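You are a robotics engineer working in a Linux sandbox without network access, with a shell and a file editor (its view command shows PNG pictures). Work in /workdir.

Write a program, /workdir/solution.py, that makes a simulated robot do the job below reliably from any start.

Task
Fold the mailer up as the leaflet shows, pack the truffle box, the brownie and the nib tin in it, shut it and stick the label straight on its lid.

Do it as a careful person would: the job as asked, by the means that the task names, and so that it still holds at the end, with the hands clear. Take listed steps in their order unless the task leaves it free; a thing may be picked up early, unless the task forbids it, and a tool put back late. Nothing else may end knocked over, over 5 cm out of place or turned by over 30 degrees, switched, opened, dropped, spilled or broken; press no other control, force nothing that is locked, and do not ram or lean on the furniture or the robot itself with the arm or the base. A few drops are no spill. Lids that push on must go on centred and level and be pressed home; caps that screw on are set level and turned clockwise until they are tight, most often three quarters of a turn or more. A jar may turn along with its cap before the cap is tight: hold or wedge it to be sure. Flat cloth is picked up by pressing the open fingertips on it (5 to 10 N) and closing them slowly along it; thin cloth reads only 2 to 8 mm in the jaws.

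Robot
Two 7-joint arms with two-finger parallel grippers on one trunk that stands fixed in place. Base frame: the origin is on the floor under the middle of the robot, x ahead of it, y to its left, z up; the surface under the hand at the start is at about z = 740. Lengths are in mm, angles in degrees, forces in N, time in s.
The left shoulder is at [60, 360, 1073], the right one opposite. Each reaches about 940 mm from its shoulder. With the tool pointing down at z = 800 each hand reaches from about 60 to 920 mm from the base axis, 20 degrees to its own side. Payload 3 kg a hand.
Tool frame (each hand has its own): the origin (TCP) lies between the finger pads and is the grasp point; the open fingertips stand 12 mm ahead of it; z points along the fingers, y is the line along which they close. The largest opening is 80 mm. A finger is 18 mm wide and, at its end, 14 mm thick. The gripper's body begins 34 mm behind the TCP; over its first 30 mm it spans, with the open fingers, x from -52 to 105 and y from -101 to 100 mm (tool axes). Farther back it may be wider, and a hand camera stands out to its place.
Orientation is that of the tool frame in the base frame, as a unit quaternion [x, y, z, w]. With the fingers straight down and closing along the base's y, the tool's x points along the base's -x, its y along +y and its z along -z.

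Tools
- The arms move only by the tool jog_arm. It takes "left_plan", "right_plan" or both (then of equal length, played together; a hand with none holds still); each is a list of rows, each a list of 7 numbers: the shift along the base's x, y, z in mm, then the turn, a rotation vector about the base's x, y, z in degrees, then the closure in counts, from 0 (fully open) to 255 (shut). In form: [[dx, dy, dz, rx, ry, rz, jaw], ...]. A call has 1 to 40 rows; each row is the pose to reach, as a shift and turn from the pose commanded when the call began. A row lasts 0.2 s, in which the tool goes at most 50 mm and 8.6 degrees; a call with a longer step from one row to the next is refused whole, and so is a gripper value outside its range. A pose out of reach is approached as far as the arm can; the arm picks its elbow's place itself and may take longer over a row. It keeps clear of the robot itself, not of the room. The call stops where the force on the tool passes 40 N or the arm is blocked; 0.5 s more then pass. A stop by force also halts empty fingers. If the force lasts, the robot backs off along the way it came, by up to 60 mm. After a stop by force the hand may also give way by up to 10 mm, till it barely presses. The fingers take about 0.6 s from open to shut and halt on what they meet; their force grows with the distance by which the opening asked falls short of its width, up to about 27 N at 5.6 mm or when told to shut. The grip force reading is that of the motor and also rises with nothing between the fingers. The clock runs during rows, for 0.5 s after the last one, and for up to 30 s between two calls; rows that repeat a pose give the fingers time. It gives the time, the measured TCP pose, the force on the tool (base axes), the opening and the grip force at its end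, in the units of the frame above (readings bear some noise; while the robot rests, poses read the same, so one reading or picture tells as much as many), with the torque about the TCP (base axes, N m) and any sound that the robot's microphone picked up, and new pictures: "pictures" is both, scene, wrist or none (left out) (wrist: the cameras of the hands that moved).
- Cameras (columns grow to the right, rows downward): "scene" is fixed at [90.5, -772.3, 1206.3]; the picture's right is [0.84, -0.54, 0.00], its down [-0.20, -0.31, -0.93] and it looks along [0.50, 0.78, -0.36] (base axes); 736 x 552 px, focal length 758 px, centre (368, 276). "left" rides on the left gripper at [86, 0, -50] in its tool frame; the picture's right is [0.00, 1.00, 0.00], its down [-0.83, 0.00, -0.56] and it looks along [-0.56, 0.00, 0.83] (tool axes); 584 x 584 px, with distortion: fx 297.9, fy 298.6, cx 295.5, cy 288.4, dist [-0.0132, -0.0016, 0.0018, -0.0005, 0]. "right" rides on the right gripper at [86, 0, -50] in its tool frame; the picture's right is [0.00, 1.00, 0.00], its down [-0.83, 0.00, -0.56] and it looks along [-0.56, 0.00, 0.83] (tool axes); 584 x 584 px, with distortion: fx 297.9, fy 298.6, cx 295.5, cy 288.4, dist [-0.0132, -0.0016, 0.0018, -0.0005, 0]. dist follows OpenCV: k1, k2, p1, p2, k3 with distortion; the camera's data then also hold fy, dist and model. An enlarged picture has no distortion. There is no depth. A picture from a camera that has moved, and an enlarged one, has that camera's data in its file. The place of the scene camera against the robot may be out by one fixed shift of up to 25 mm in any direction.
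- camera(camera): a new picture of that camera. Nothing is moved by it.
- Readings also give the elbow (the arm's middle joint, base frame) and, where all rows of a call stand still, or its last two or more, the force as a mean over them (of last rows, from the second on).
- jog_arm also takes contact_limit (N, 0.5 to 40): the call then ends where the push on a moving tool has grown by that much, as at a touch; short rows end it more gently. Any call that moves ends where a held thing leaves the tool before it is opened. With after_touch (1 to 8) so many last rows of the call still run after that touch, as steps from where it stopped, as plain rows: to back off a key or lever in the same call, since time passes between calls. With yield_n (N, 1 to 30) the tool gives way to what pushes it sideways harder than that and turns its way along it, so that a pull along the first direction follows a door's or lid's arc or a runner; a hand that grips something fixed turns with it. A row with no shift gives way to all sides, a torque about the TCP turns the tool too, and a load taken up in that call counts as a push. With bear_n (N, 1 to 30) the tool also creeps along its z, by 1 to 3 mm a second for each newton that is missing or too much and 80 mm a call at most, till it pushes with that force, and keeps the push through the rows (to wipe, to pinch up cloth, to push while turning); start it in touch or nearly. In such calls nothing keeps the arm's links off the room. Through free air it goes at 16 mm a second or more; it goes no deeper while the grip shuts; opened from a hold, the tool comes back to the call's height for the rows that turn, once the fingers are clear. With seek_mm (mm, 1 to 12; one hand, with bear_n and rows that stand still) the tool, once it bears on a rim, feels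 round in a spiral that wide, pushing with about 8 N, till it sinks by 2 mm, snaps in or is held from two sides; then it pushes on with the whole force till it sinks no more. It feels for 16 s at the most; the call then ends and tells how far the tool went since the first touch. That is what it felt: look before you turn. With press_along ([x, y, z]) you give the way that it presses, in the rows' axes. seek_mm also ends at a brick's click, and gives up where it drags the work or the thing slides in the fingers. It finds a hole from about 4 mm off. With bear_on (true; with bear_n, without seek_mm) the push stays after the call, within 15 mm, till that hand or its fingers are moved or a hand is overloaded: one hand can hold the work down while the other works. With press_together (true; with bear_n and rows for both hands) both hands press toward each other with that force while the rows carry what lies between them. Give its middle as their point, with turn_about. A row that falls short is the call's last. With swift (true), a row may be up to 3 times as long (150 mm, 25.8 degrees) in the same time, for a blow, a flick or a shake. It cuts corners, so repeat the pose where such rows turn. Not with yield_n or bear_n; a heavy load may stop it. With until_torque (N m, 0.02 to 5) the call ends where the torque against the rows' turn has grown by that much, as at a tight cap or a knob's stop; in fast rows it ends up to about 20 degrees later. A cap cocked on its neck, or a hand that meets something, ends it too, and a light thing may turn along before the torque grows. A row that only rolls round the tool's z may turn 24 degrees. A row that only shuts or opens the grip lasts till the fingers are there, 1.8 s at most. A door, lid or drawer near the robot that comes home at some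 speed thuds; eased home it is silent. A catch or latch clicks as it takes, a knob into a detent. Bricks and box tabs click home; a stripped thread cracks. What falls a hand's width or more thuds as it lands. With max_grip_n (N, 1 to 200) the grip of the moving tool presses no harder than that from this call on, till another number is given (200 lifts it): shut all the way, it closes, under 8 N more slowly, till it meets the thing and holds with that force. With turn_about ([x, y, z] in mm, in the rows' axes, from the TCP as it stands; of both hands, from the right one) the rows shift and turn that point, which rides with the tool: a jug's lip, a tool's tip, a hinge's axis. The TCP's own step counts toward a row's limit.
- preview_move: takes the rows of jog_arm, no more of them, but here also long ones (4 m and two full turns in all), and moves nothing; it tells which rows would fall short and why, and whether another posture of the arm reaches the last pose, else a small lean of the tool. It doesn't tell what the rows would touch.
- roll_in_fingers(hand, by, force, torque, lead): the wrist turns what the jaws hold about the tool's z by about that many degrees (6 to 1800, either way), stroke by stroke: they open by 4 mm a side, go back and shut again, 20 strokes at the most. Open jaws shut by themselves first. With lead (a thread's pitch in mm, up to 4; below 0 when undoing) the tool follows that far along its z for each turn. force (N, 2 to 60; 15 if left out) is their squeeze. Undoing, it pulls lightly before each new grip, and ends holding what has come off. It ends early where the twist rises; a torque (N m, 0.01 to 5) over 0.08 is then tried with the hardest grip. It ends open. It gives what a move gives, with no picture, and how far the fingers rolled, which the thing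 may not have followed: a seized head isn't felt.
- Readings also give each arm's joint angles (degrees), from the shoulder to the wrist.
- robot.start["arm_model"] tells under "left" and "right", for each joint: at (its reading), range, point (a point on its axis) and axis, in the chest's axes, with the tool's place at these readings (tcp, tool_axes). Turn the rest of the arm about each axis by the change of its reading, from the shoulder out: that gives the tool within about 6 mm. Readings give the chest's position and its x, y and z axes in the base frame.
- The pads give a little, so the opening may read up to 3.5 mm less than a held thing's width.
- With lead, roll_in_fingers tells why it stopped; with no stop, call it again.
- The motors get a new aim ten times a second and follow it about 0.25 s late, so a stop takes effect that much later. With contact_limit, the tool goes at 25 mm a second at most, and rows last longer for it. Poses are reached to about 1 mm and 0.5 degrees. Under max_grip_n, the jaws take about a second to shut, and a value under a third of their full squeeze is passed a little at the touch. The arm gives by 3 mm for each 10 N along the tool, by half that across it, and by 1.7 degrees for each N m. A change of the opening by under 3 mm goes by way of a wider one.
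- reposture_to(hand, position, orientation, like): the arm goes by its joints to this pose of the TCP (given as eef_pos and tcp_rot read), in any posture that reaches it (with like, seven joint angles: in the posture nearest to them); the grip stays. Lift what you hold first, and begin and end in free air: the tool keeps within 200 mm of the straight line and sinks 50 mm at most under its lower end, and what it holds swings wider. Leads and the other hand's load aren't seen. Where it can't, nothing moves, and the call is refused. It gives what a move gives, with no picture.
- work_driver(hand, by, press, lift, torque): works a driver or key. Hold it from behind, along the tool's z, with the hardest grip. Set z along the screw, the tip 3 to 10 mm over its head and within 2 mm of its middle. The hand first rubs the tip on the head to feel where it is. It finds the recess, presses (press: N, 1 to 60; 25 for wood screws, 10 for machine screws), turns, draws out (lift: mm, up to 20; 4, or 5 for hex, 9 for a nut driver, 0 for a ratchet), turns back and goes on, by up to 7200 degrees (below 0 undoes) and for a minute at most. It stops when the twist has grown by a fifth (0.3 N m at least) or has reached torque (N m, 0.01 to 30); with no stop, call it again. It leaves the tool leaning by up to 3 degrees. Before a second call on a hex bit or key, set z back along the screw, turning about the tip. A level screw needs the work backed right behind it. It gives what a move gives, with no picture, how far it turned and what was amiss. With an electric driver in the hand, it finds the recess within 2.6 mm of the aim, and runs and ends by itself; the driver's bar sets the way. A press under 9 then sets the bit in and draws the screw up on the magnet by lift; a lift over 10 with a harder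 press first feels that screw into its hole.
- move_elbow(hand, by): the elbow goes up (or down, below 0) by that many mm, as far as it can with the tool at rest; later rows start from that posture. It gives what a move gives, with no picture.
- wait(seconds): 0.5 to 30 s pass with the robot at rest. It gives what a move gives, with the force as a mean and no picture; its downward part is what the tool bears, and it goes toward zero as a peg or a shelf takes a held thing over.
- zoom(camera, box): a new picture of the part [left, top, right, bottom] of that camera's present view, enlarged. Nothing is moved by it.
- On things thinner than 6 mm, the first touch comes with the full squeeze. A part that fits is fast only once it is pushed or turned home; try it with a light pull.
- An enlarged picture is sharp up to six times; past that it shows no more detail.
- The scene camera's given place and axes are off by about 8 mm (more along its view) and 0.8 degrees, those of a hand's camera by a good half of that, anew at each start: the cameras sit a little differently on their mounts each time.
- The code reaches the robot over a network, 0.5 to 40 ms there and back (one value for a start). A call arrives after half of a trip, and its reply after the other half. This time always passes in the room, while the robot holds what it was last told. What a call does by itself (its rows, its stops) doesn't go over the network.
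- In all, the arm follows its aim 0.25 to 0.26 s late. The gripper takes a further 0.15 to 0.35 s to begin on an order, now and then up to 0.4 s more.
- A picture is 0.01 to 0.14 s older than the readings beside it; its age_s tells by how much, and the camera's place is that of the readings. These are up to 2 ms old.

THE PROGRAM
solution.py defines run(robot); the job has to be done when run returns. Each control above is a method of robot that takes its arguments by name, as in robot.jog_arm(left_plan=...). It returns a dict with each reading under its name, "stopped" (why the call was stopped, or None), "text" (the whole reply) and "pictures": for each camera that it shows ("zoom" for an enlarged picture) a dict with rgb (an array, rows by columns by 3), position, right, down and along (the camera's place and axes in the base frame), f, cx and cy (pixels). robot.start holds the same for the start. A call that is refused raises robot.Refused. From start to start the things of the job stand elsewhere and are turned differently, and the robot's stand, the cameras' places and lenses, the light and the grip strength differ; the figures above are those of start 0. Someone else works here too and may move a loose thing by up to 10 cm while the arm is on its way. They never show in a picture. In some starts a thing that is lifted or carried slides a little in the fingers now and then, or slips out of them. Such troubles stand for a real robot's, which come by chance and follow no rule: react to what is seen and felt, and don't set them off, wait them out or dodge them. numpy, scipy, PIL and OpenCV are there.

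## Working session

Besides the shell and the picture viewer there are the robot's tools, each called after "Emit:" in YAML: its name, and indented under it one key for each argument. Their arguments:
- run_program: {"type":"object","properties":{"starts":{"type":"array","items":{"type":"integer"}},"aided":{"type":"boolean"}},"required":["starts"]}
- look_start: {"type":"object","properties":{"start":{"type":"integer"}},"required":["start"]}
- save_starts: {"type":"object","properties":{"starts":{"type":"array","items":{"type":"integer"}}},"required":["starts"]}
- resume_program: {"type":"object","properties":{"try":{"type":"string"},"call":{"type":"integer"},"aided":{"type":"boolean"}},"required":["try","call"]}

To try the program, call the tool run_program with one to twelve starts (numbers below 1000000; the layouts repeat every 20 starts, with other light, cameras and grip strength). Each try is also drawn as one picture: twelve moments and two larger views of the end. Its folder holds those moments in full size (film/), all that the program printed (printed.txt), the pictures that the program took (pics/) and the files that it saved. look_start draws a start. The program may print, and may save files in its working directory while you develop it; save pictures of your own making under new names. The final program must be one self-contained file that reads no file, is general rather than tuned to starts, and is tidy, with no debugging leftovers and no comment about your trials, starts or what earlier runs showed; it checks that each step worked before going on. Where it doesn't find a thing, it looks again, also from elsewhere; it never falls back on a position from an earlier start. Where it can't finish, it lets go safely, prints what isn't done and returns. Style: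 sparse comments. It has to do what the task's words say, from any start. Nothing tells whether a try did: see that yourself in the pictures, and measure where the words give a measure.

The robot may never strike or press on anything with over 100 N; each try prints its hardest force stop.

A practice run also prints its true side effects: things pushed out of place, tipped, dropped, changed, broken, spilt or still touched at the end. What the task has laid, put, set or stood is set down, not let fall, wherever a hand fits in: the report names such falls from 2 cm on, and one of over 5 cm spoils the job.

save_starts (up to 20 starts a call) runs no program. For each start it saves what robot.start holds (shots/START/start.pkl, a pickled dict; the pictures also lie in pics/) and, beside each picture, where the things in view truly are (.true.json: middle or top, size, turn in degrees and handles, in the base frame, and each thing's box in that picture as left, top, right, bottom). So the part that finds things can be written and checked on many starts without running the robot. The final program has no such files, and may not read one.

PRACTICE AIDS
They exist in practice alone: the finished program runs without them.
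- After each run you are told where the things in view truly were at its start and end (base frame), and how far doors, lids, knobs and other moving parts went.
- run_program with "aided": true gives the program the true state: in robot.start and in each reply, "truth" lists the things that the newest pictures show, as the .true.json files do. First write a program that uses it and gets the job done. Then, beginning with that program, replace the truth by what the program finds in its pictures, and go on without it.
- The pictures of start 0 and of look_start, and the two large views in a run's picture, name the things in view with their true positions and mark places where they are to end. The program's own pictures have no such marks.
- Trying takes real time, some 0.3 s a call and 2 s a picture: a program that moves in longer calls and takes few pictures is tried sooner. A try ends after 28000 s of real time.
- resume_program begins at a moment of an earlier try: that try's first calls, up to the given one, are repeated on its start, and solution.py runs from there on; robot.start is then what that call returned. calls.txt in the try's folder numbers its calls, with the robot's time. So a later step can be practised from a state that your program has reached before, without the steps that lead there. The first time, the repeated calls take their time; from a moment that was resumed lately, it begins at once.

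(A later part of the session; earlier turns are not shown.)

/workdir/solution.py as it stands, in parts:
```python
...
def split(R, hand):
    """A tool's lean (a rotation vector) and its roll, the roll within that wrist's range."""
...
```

```bash
cd /workdir; python3 - <<'E'
import cv2,numpy as np
d='/workdir/runs/074_start416/pics/'
ns=[310,312,329,333,338,356,370,372,392,394,413,415,423,431]
ims=[]
for n in ns:
    im=cv2.imread(f'{d}{n}_left.png'); im=cv2.resize(im,(380,380),interpolation=cv2.INTER_AREA); cv2.putText(im,str(n),(4,20),0,.7,(0,255,0),2); ims.append(im)
ims.append(np.zeros_like(ims[0]))
cv2.imwrite('/tmp/t416.png',np.vstack([np.hstack(ims[i:i+5]) for i in (0,5,10)]))
E
sed -n 305,432p runs/074_start416/calls.txt | tr '\n' ';'; grep -n "^GRIPS\|^BERTHS" solution.py
```

```text
305 485.5 s jog_arm;306 486.2 s jog_arm;307 487.8 s jog_arm;308 488.5 s jog_arm;309 489.6 s jog_arm;310 489.6 s camera;311 489.7 s camera;312 498.2 s jog_arm;313 498.2 s camera;314 498.3 s camera;315 501.2 s jog_arm;316 502.1 s jog_arm;317 502.1 s camera;318 504.3 s jog_arm;319 505.8 s jog_arm;320 507.2 s jog_arm;321 507.2 s camera;322 508.9 s jog_arm;323 510.0 s jog_arm;324 516.8 s jog_arm;325 518.2 s jog_arm;326 518.2 s camera;327 519.4 s jog_arm;328 519.4 s camera;329 520.6 s jog_arm;330 523.0 s jog_arm;331 523.7 s jog_arm;332 525.6 s jog_arm;333 528.6 s jog_arm;334 530.1 s jog_arm;335 531.2 s jog_arm;336 533.1 s jog_arm;337 533.9 s jog_arm;338 536.2 s jog_arm;339 537.7 s jog_arm;340 538.5 s jog_arm;341 540.6 s jog_arm;342 545.3 s jog_arm;343 545.3 s camera;344 545.4 s camera;345 550.4 s jog_arm;346 551.3 s jog_arm;347 551.3 s camera;348 552.5 s jog_arm;349 552.5 s camera;350 553.7 s jog_arm;351 556.0 s jog_arm;352 557.9 s jog_arm;353 560.8 s jog_arm;354 563.2 s jog_arm;355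 565.2 s jog_arm;356 565.9 s jog_arm;357 568.0 s jog_arm;358 569.5 s jog_arm;359 570.3 s jog_arm;360 572.4 s jog_arm;361 576.9 s jog_arm;362 579.2 s reposture_to;363 579.2 s camera;364 579.3 s camera;365 584.4 s jog_arm;366 585.9 s jog_arm;367 585.9 s camera;368 587.0 s jog_arm;369 587.1 s camera;370 588.2 s jog_arm;371 590.6 s jog_arm;372 592.5 s jog_arm;373 595.2 s jog_arm;374 596.7 s jog_arm;375 600.3 s jog_arm;376 600.3 s camera;377 600.4 s camera;378 600.5 s camera;379 601.4 s jog_arm;380 604.8 s jog_arm;381 606.9 s jog_arm;382 608.0 s jog_arm;383 609.1 s jog_arm;384 609.1 s camera;385 609.2 s camera;386 611.4 s jog_arm;387 616.2 s jog_arm;388 616.2 s camera;389 616.3 s camera;390 619.1 s jog_arm;391 620.0 s jog_arm;392 620.0 s camera;393 623.3 s jog_arm;394 624.8 s jog_arm;395 626.1 s jog_arm;396 626.1 s camera;397 627.9 s jog_arm;398 629.0 s jog_arm;399 636.9 s jog_arm;400 638.7 s reposture_to;401 638.7 s camera;402 638.7 s camera;403 641.6 s jog_arm;404 643.1 s jog_arm;405 644.0 s jog_arm;406 645.4 s jog_arm;407 645.4 s camera;408 647.1 s jog_arm;409 650.3 s jog_arm;410 652.2 s jog_arm;411 653.6 s jog_arm;412 655.6 s jog_arm;413 657.7 s jog_arm;414 659.2 s jog_arm;415 660.1 s jog_arm;416 661.5 s jog_arm;417 663.6 s jog_arm;418 665.8 s jog_arm;419 665.9 s camera;420 667.5 s jog_arm;421 669.4 s jog_arm;422 675.1 s jog_arm;423 680.6 s wait;424 683.2 s jog_arm;425 684.3 s jog_arm;426 687.6 s jog_arm;427 687.6 s camera;428 688.6 s jog_arm;429 689.9 s jog_arm;430 693.0 s jog_arm;431 694.9 s jog_arm;432 696.4 s jog_arm;1401:GRIPS = {'truffle box': (40, 34, 12), 'brownie': (34, 19, 7), 'nib tin': (45, 22, 12)}
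1403:BERTHS = {'truffle box': (50, 50, 42, 12), 'brownie': (-12, 0, 32, 0), 'nib tin': (-44, -44, 37.5, -5)}
```

View /tmp/t416.png

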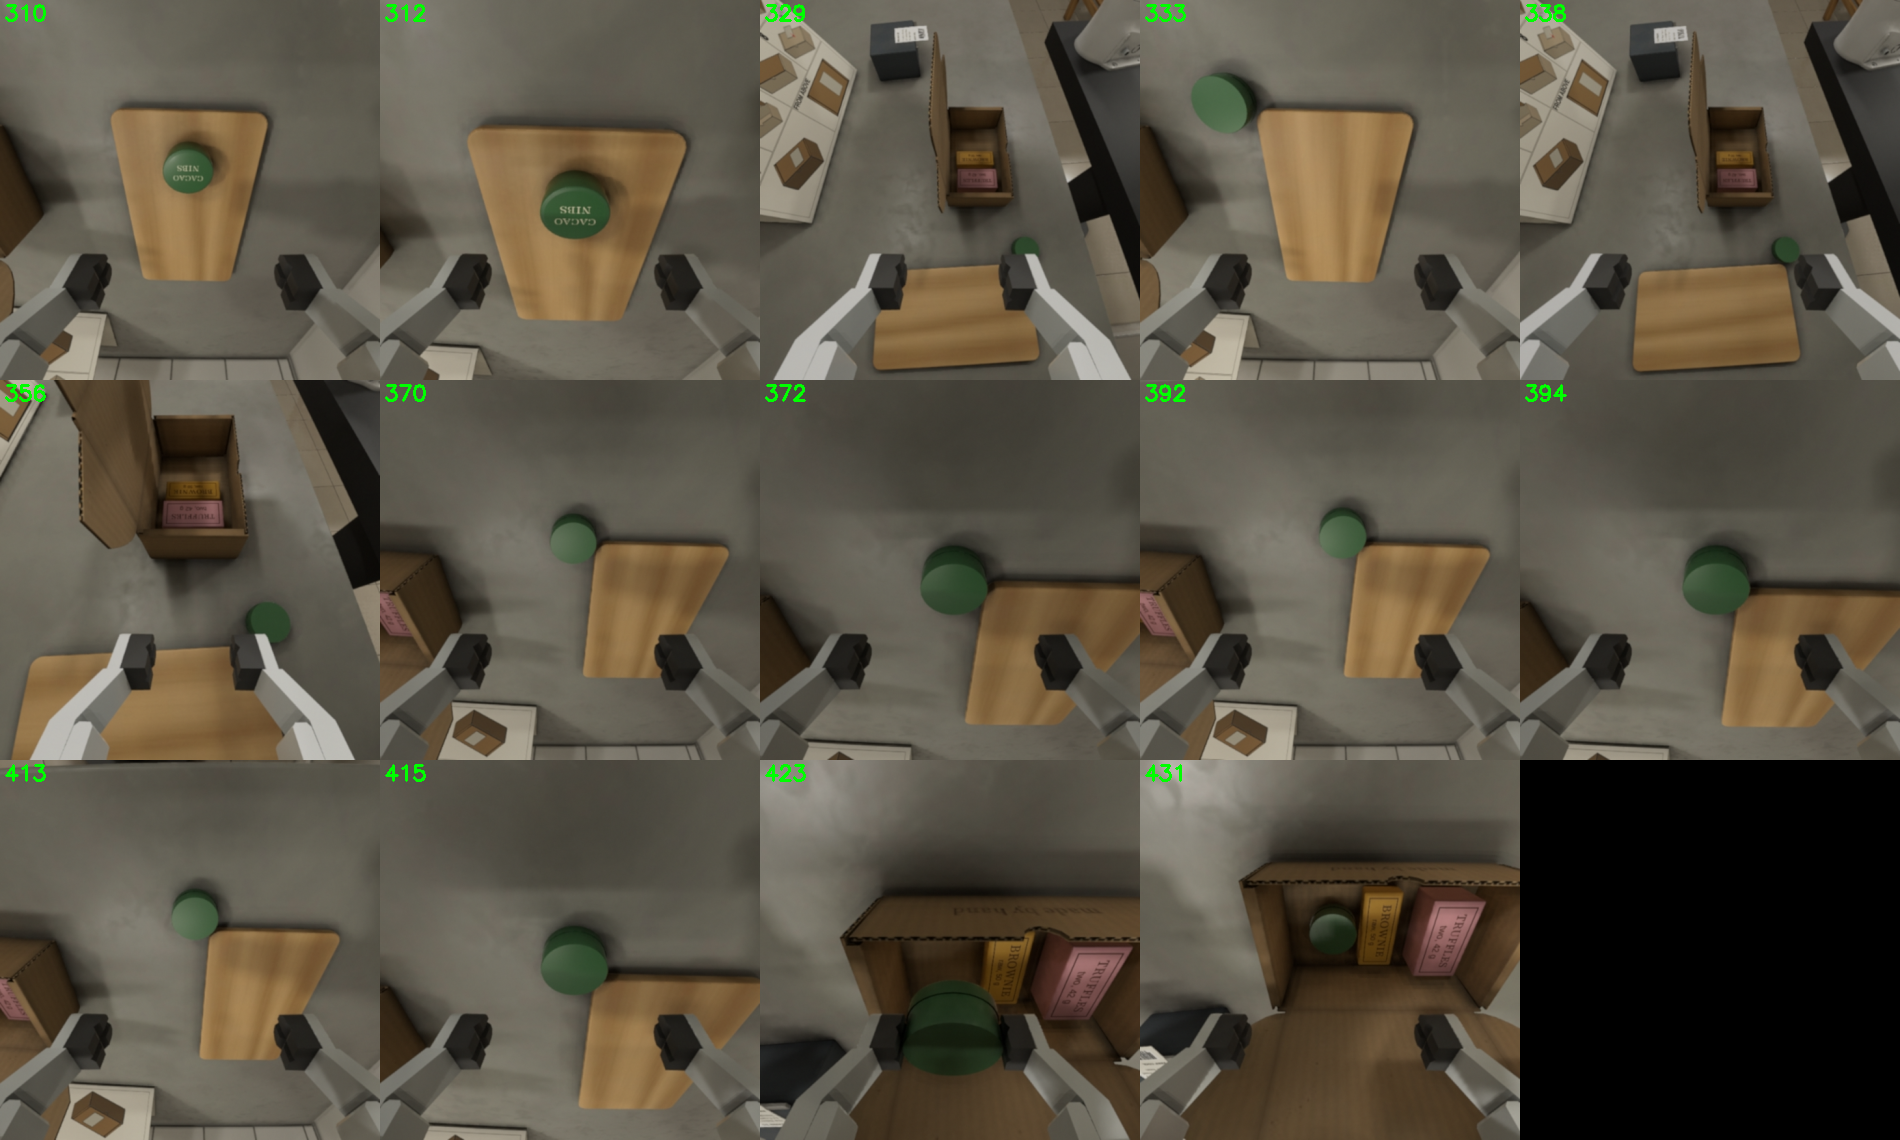

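```bash
cd /workdir; for d in runs/074_start*; do echo "== $d"; cat $d/printed.txt; cmp $d/solution.py solution.py; done; python3 - <<'E'
import cv2,numpy as np,glob
fs=[f for f in sorted(glob.glob('/workdir/runs/074_start417/pics/*_left.png')) if 240<int(f.split('/')[-1][:3])<385]
ims=[]
for f in fs[:20]:
    im=cv2.resize(cv2.imread(f),(340,340),interpolation=cv2.INTER_AREA); cv2.putText(im,f.split('/')[-1][:3],(4,20),0,.7,(0,255,0),2); ims.append(im)
while len(ims)%5: ims.append(np.zeros_like(ims[0]))
cv2.imwrite('/tmp/t417.png',np.vstack([np.hstack(ims[i:i+5]) for i in range(0,len(ims),5)]))
E
grep -n "open(\|imwrite\|truth\|pickle\|np.load\|np.save" solution.py; python3 -m pyflakes solution.py 2>&1 | head
```

```text
== runs/074_start400
Trouble while trying to fold the back wall: stopped in row 2 (right hand): the force on the tool passed its limit at 40 N (the readings are from after the stop); the commanded pose is now the measured one
Done.
== runs/074_start401
Trouble while trying to fold the front wall: stopped in row 2 (left hand): the force on the tool passed its limit at 40 N (the readings are from after the stop); the commanded pose is now the measured one
Could not back the right hand out: the right hand fell short
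Could not look at the mailer: the left hand fell short
Done.
== runs/074_start403
Done.
== runs/074_start406
Done.
== runs/074_start407
Done.
== runs/074_start410
Trouble while trying to pack the brownie: the brownie is not where it was
Done.
== runs/074_start411
Done.
== runs/074_start412
Done.
== runs/074_start415
Done.
== runs/074_start416
Trouble while trying to pack the nib tin: the nib tin slipped out of the fingers
Trouble while trying to pack the nib tin: the nib tin is not where it was
Trouble while trying to pack the nib tin: the nib tin slipped out of the fingers
Trouble while trying to pack the nib tin: the nib tin slipped out of the fingers
Done.
== runs/074_start417
Trouble while trying to pack the brownie: the brownie slipped out of the fingers
Trouble while trying to pack the brownie: the brownie is not where it was
Trouble while trying to pack the brownie: the brownie is not where it was
Done.
== runs/074_start419
Done.
python3.13: No module named pyflakes
```

View /tmp/t417.png

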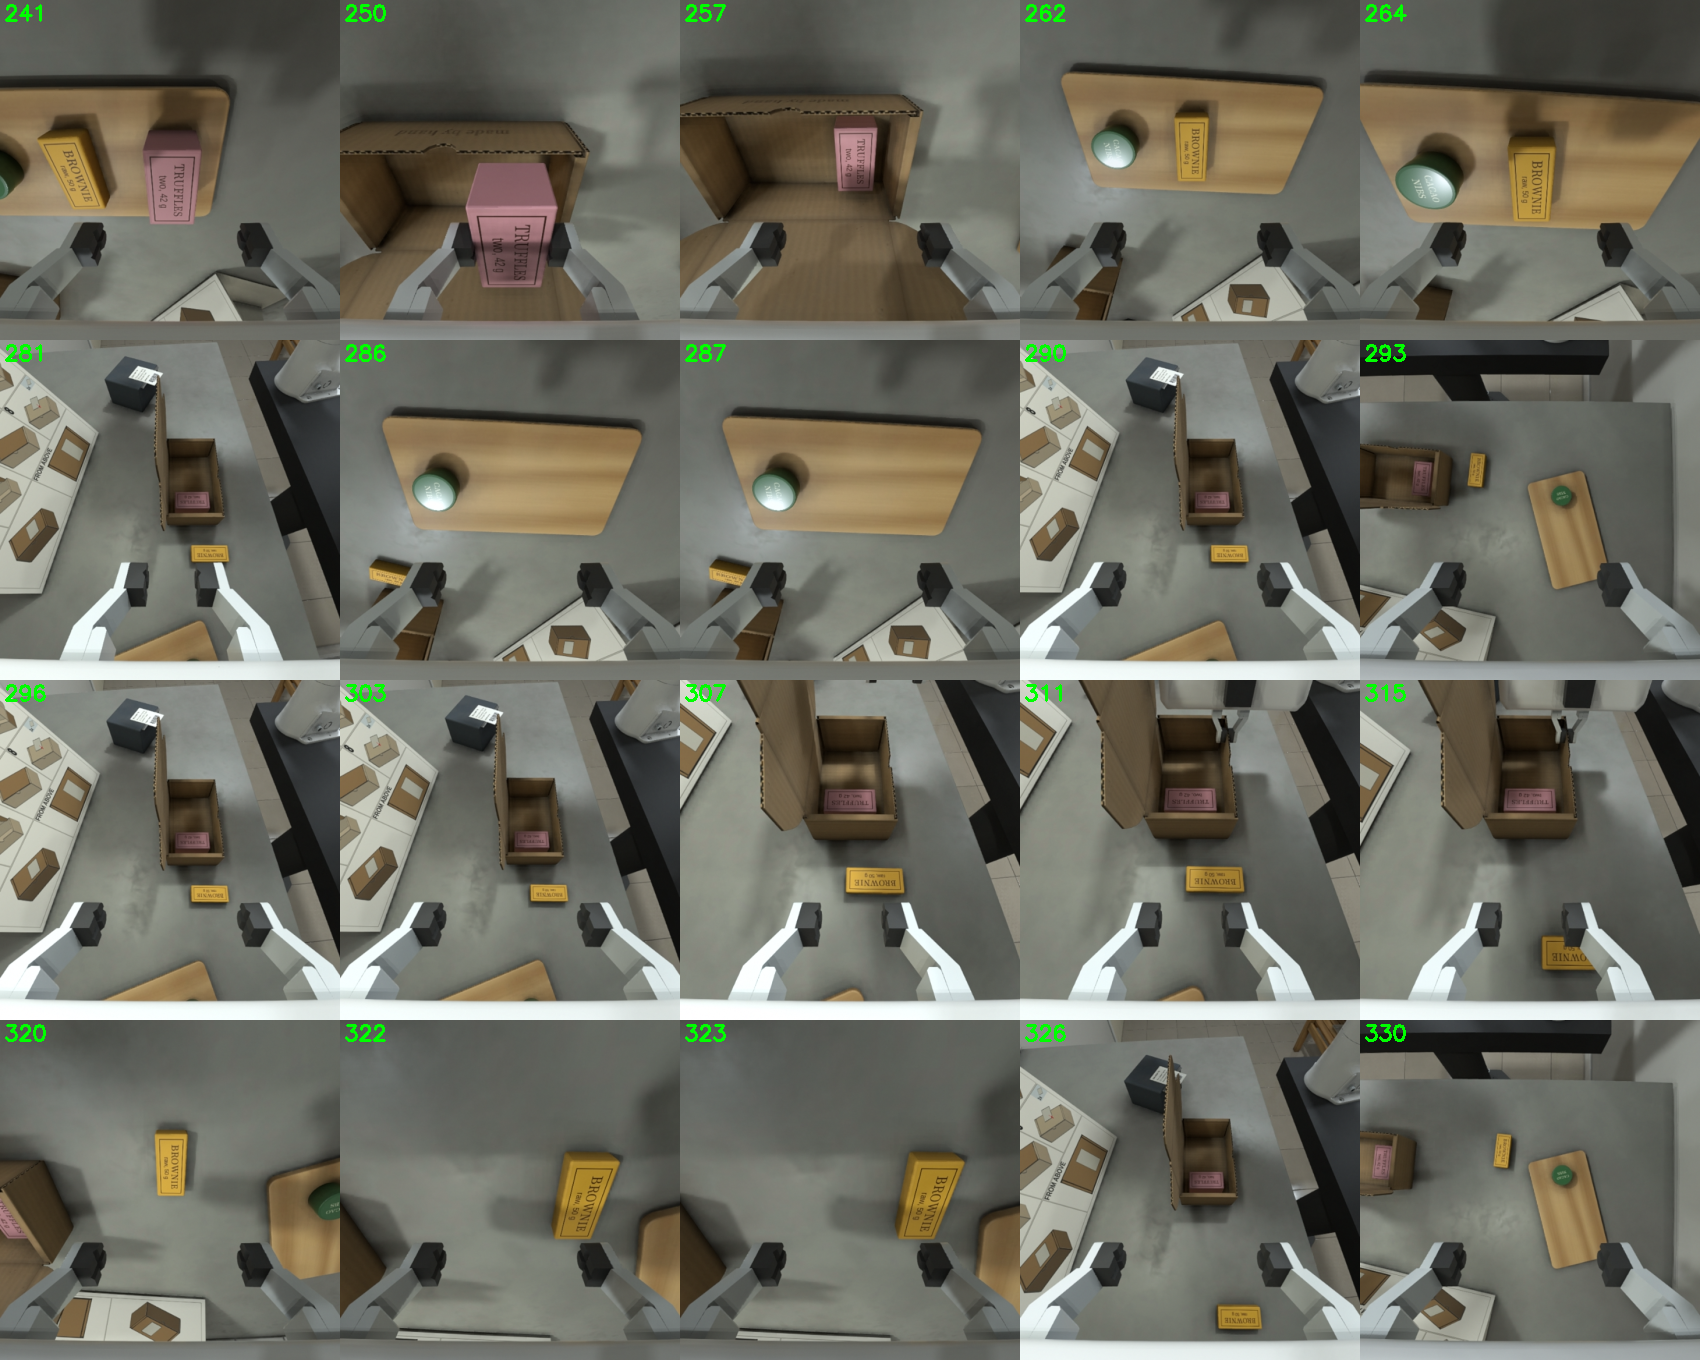

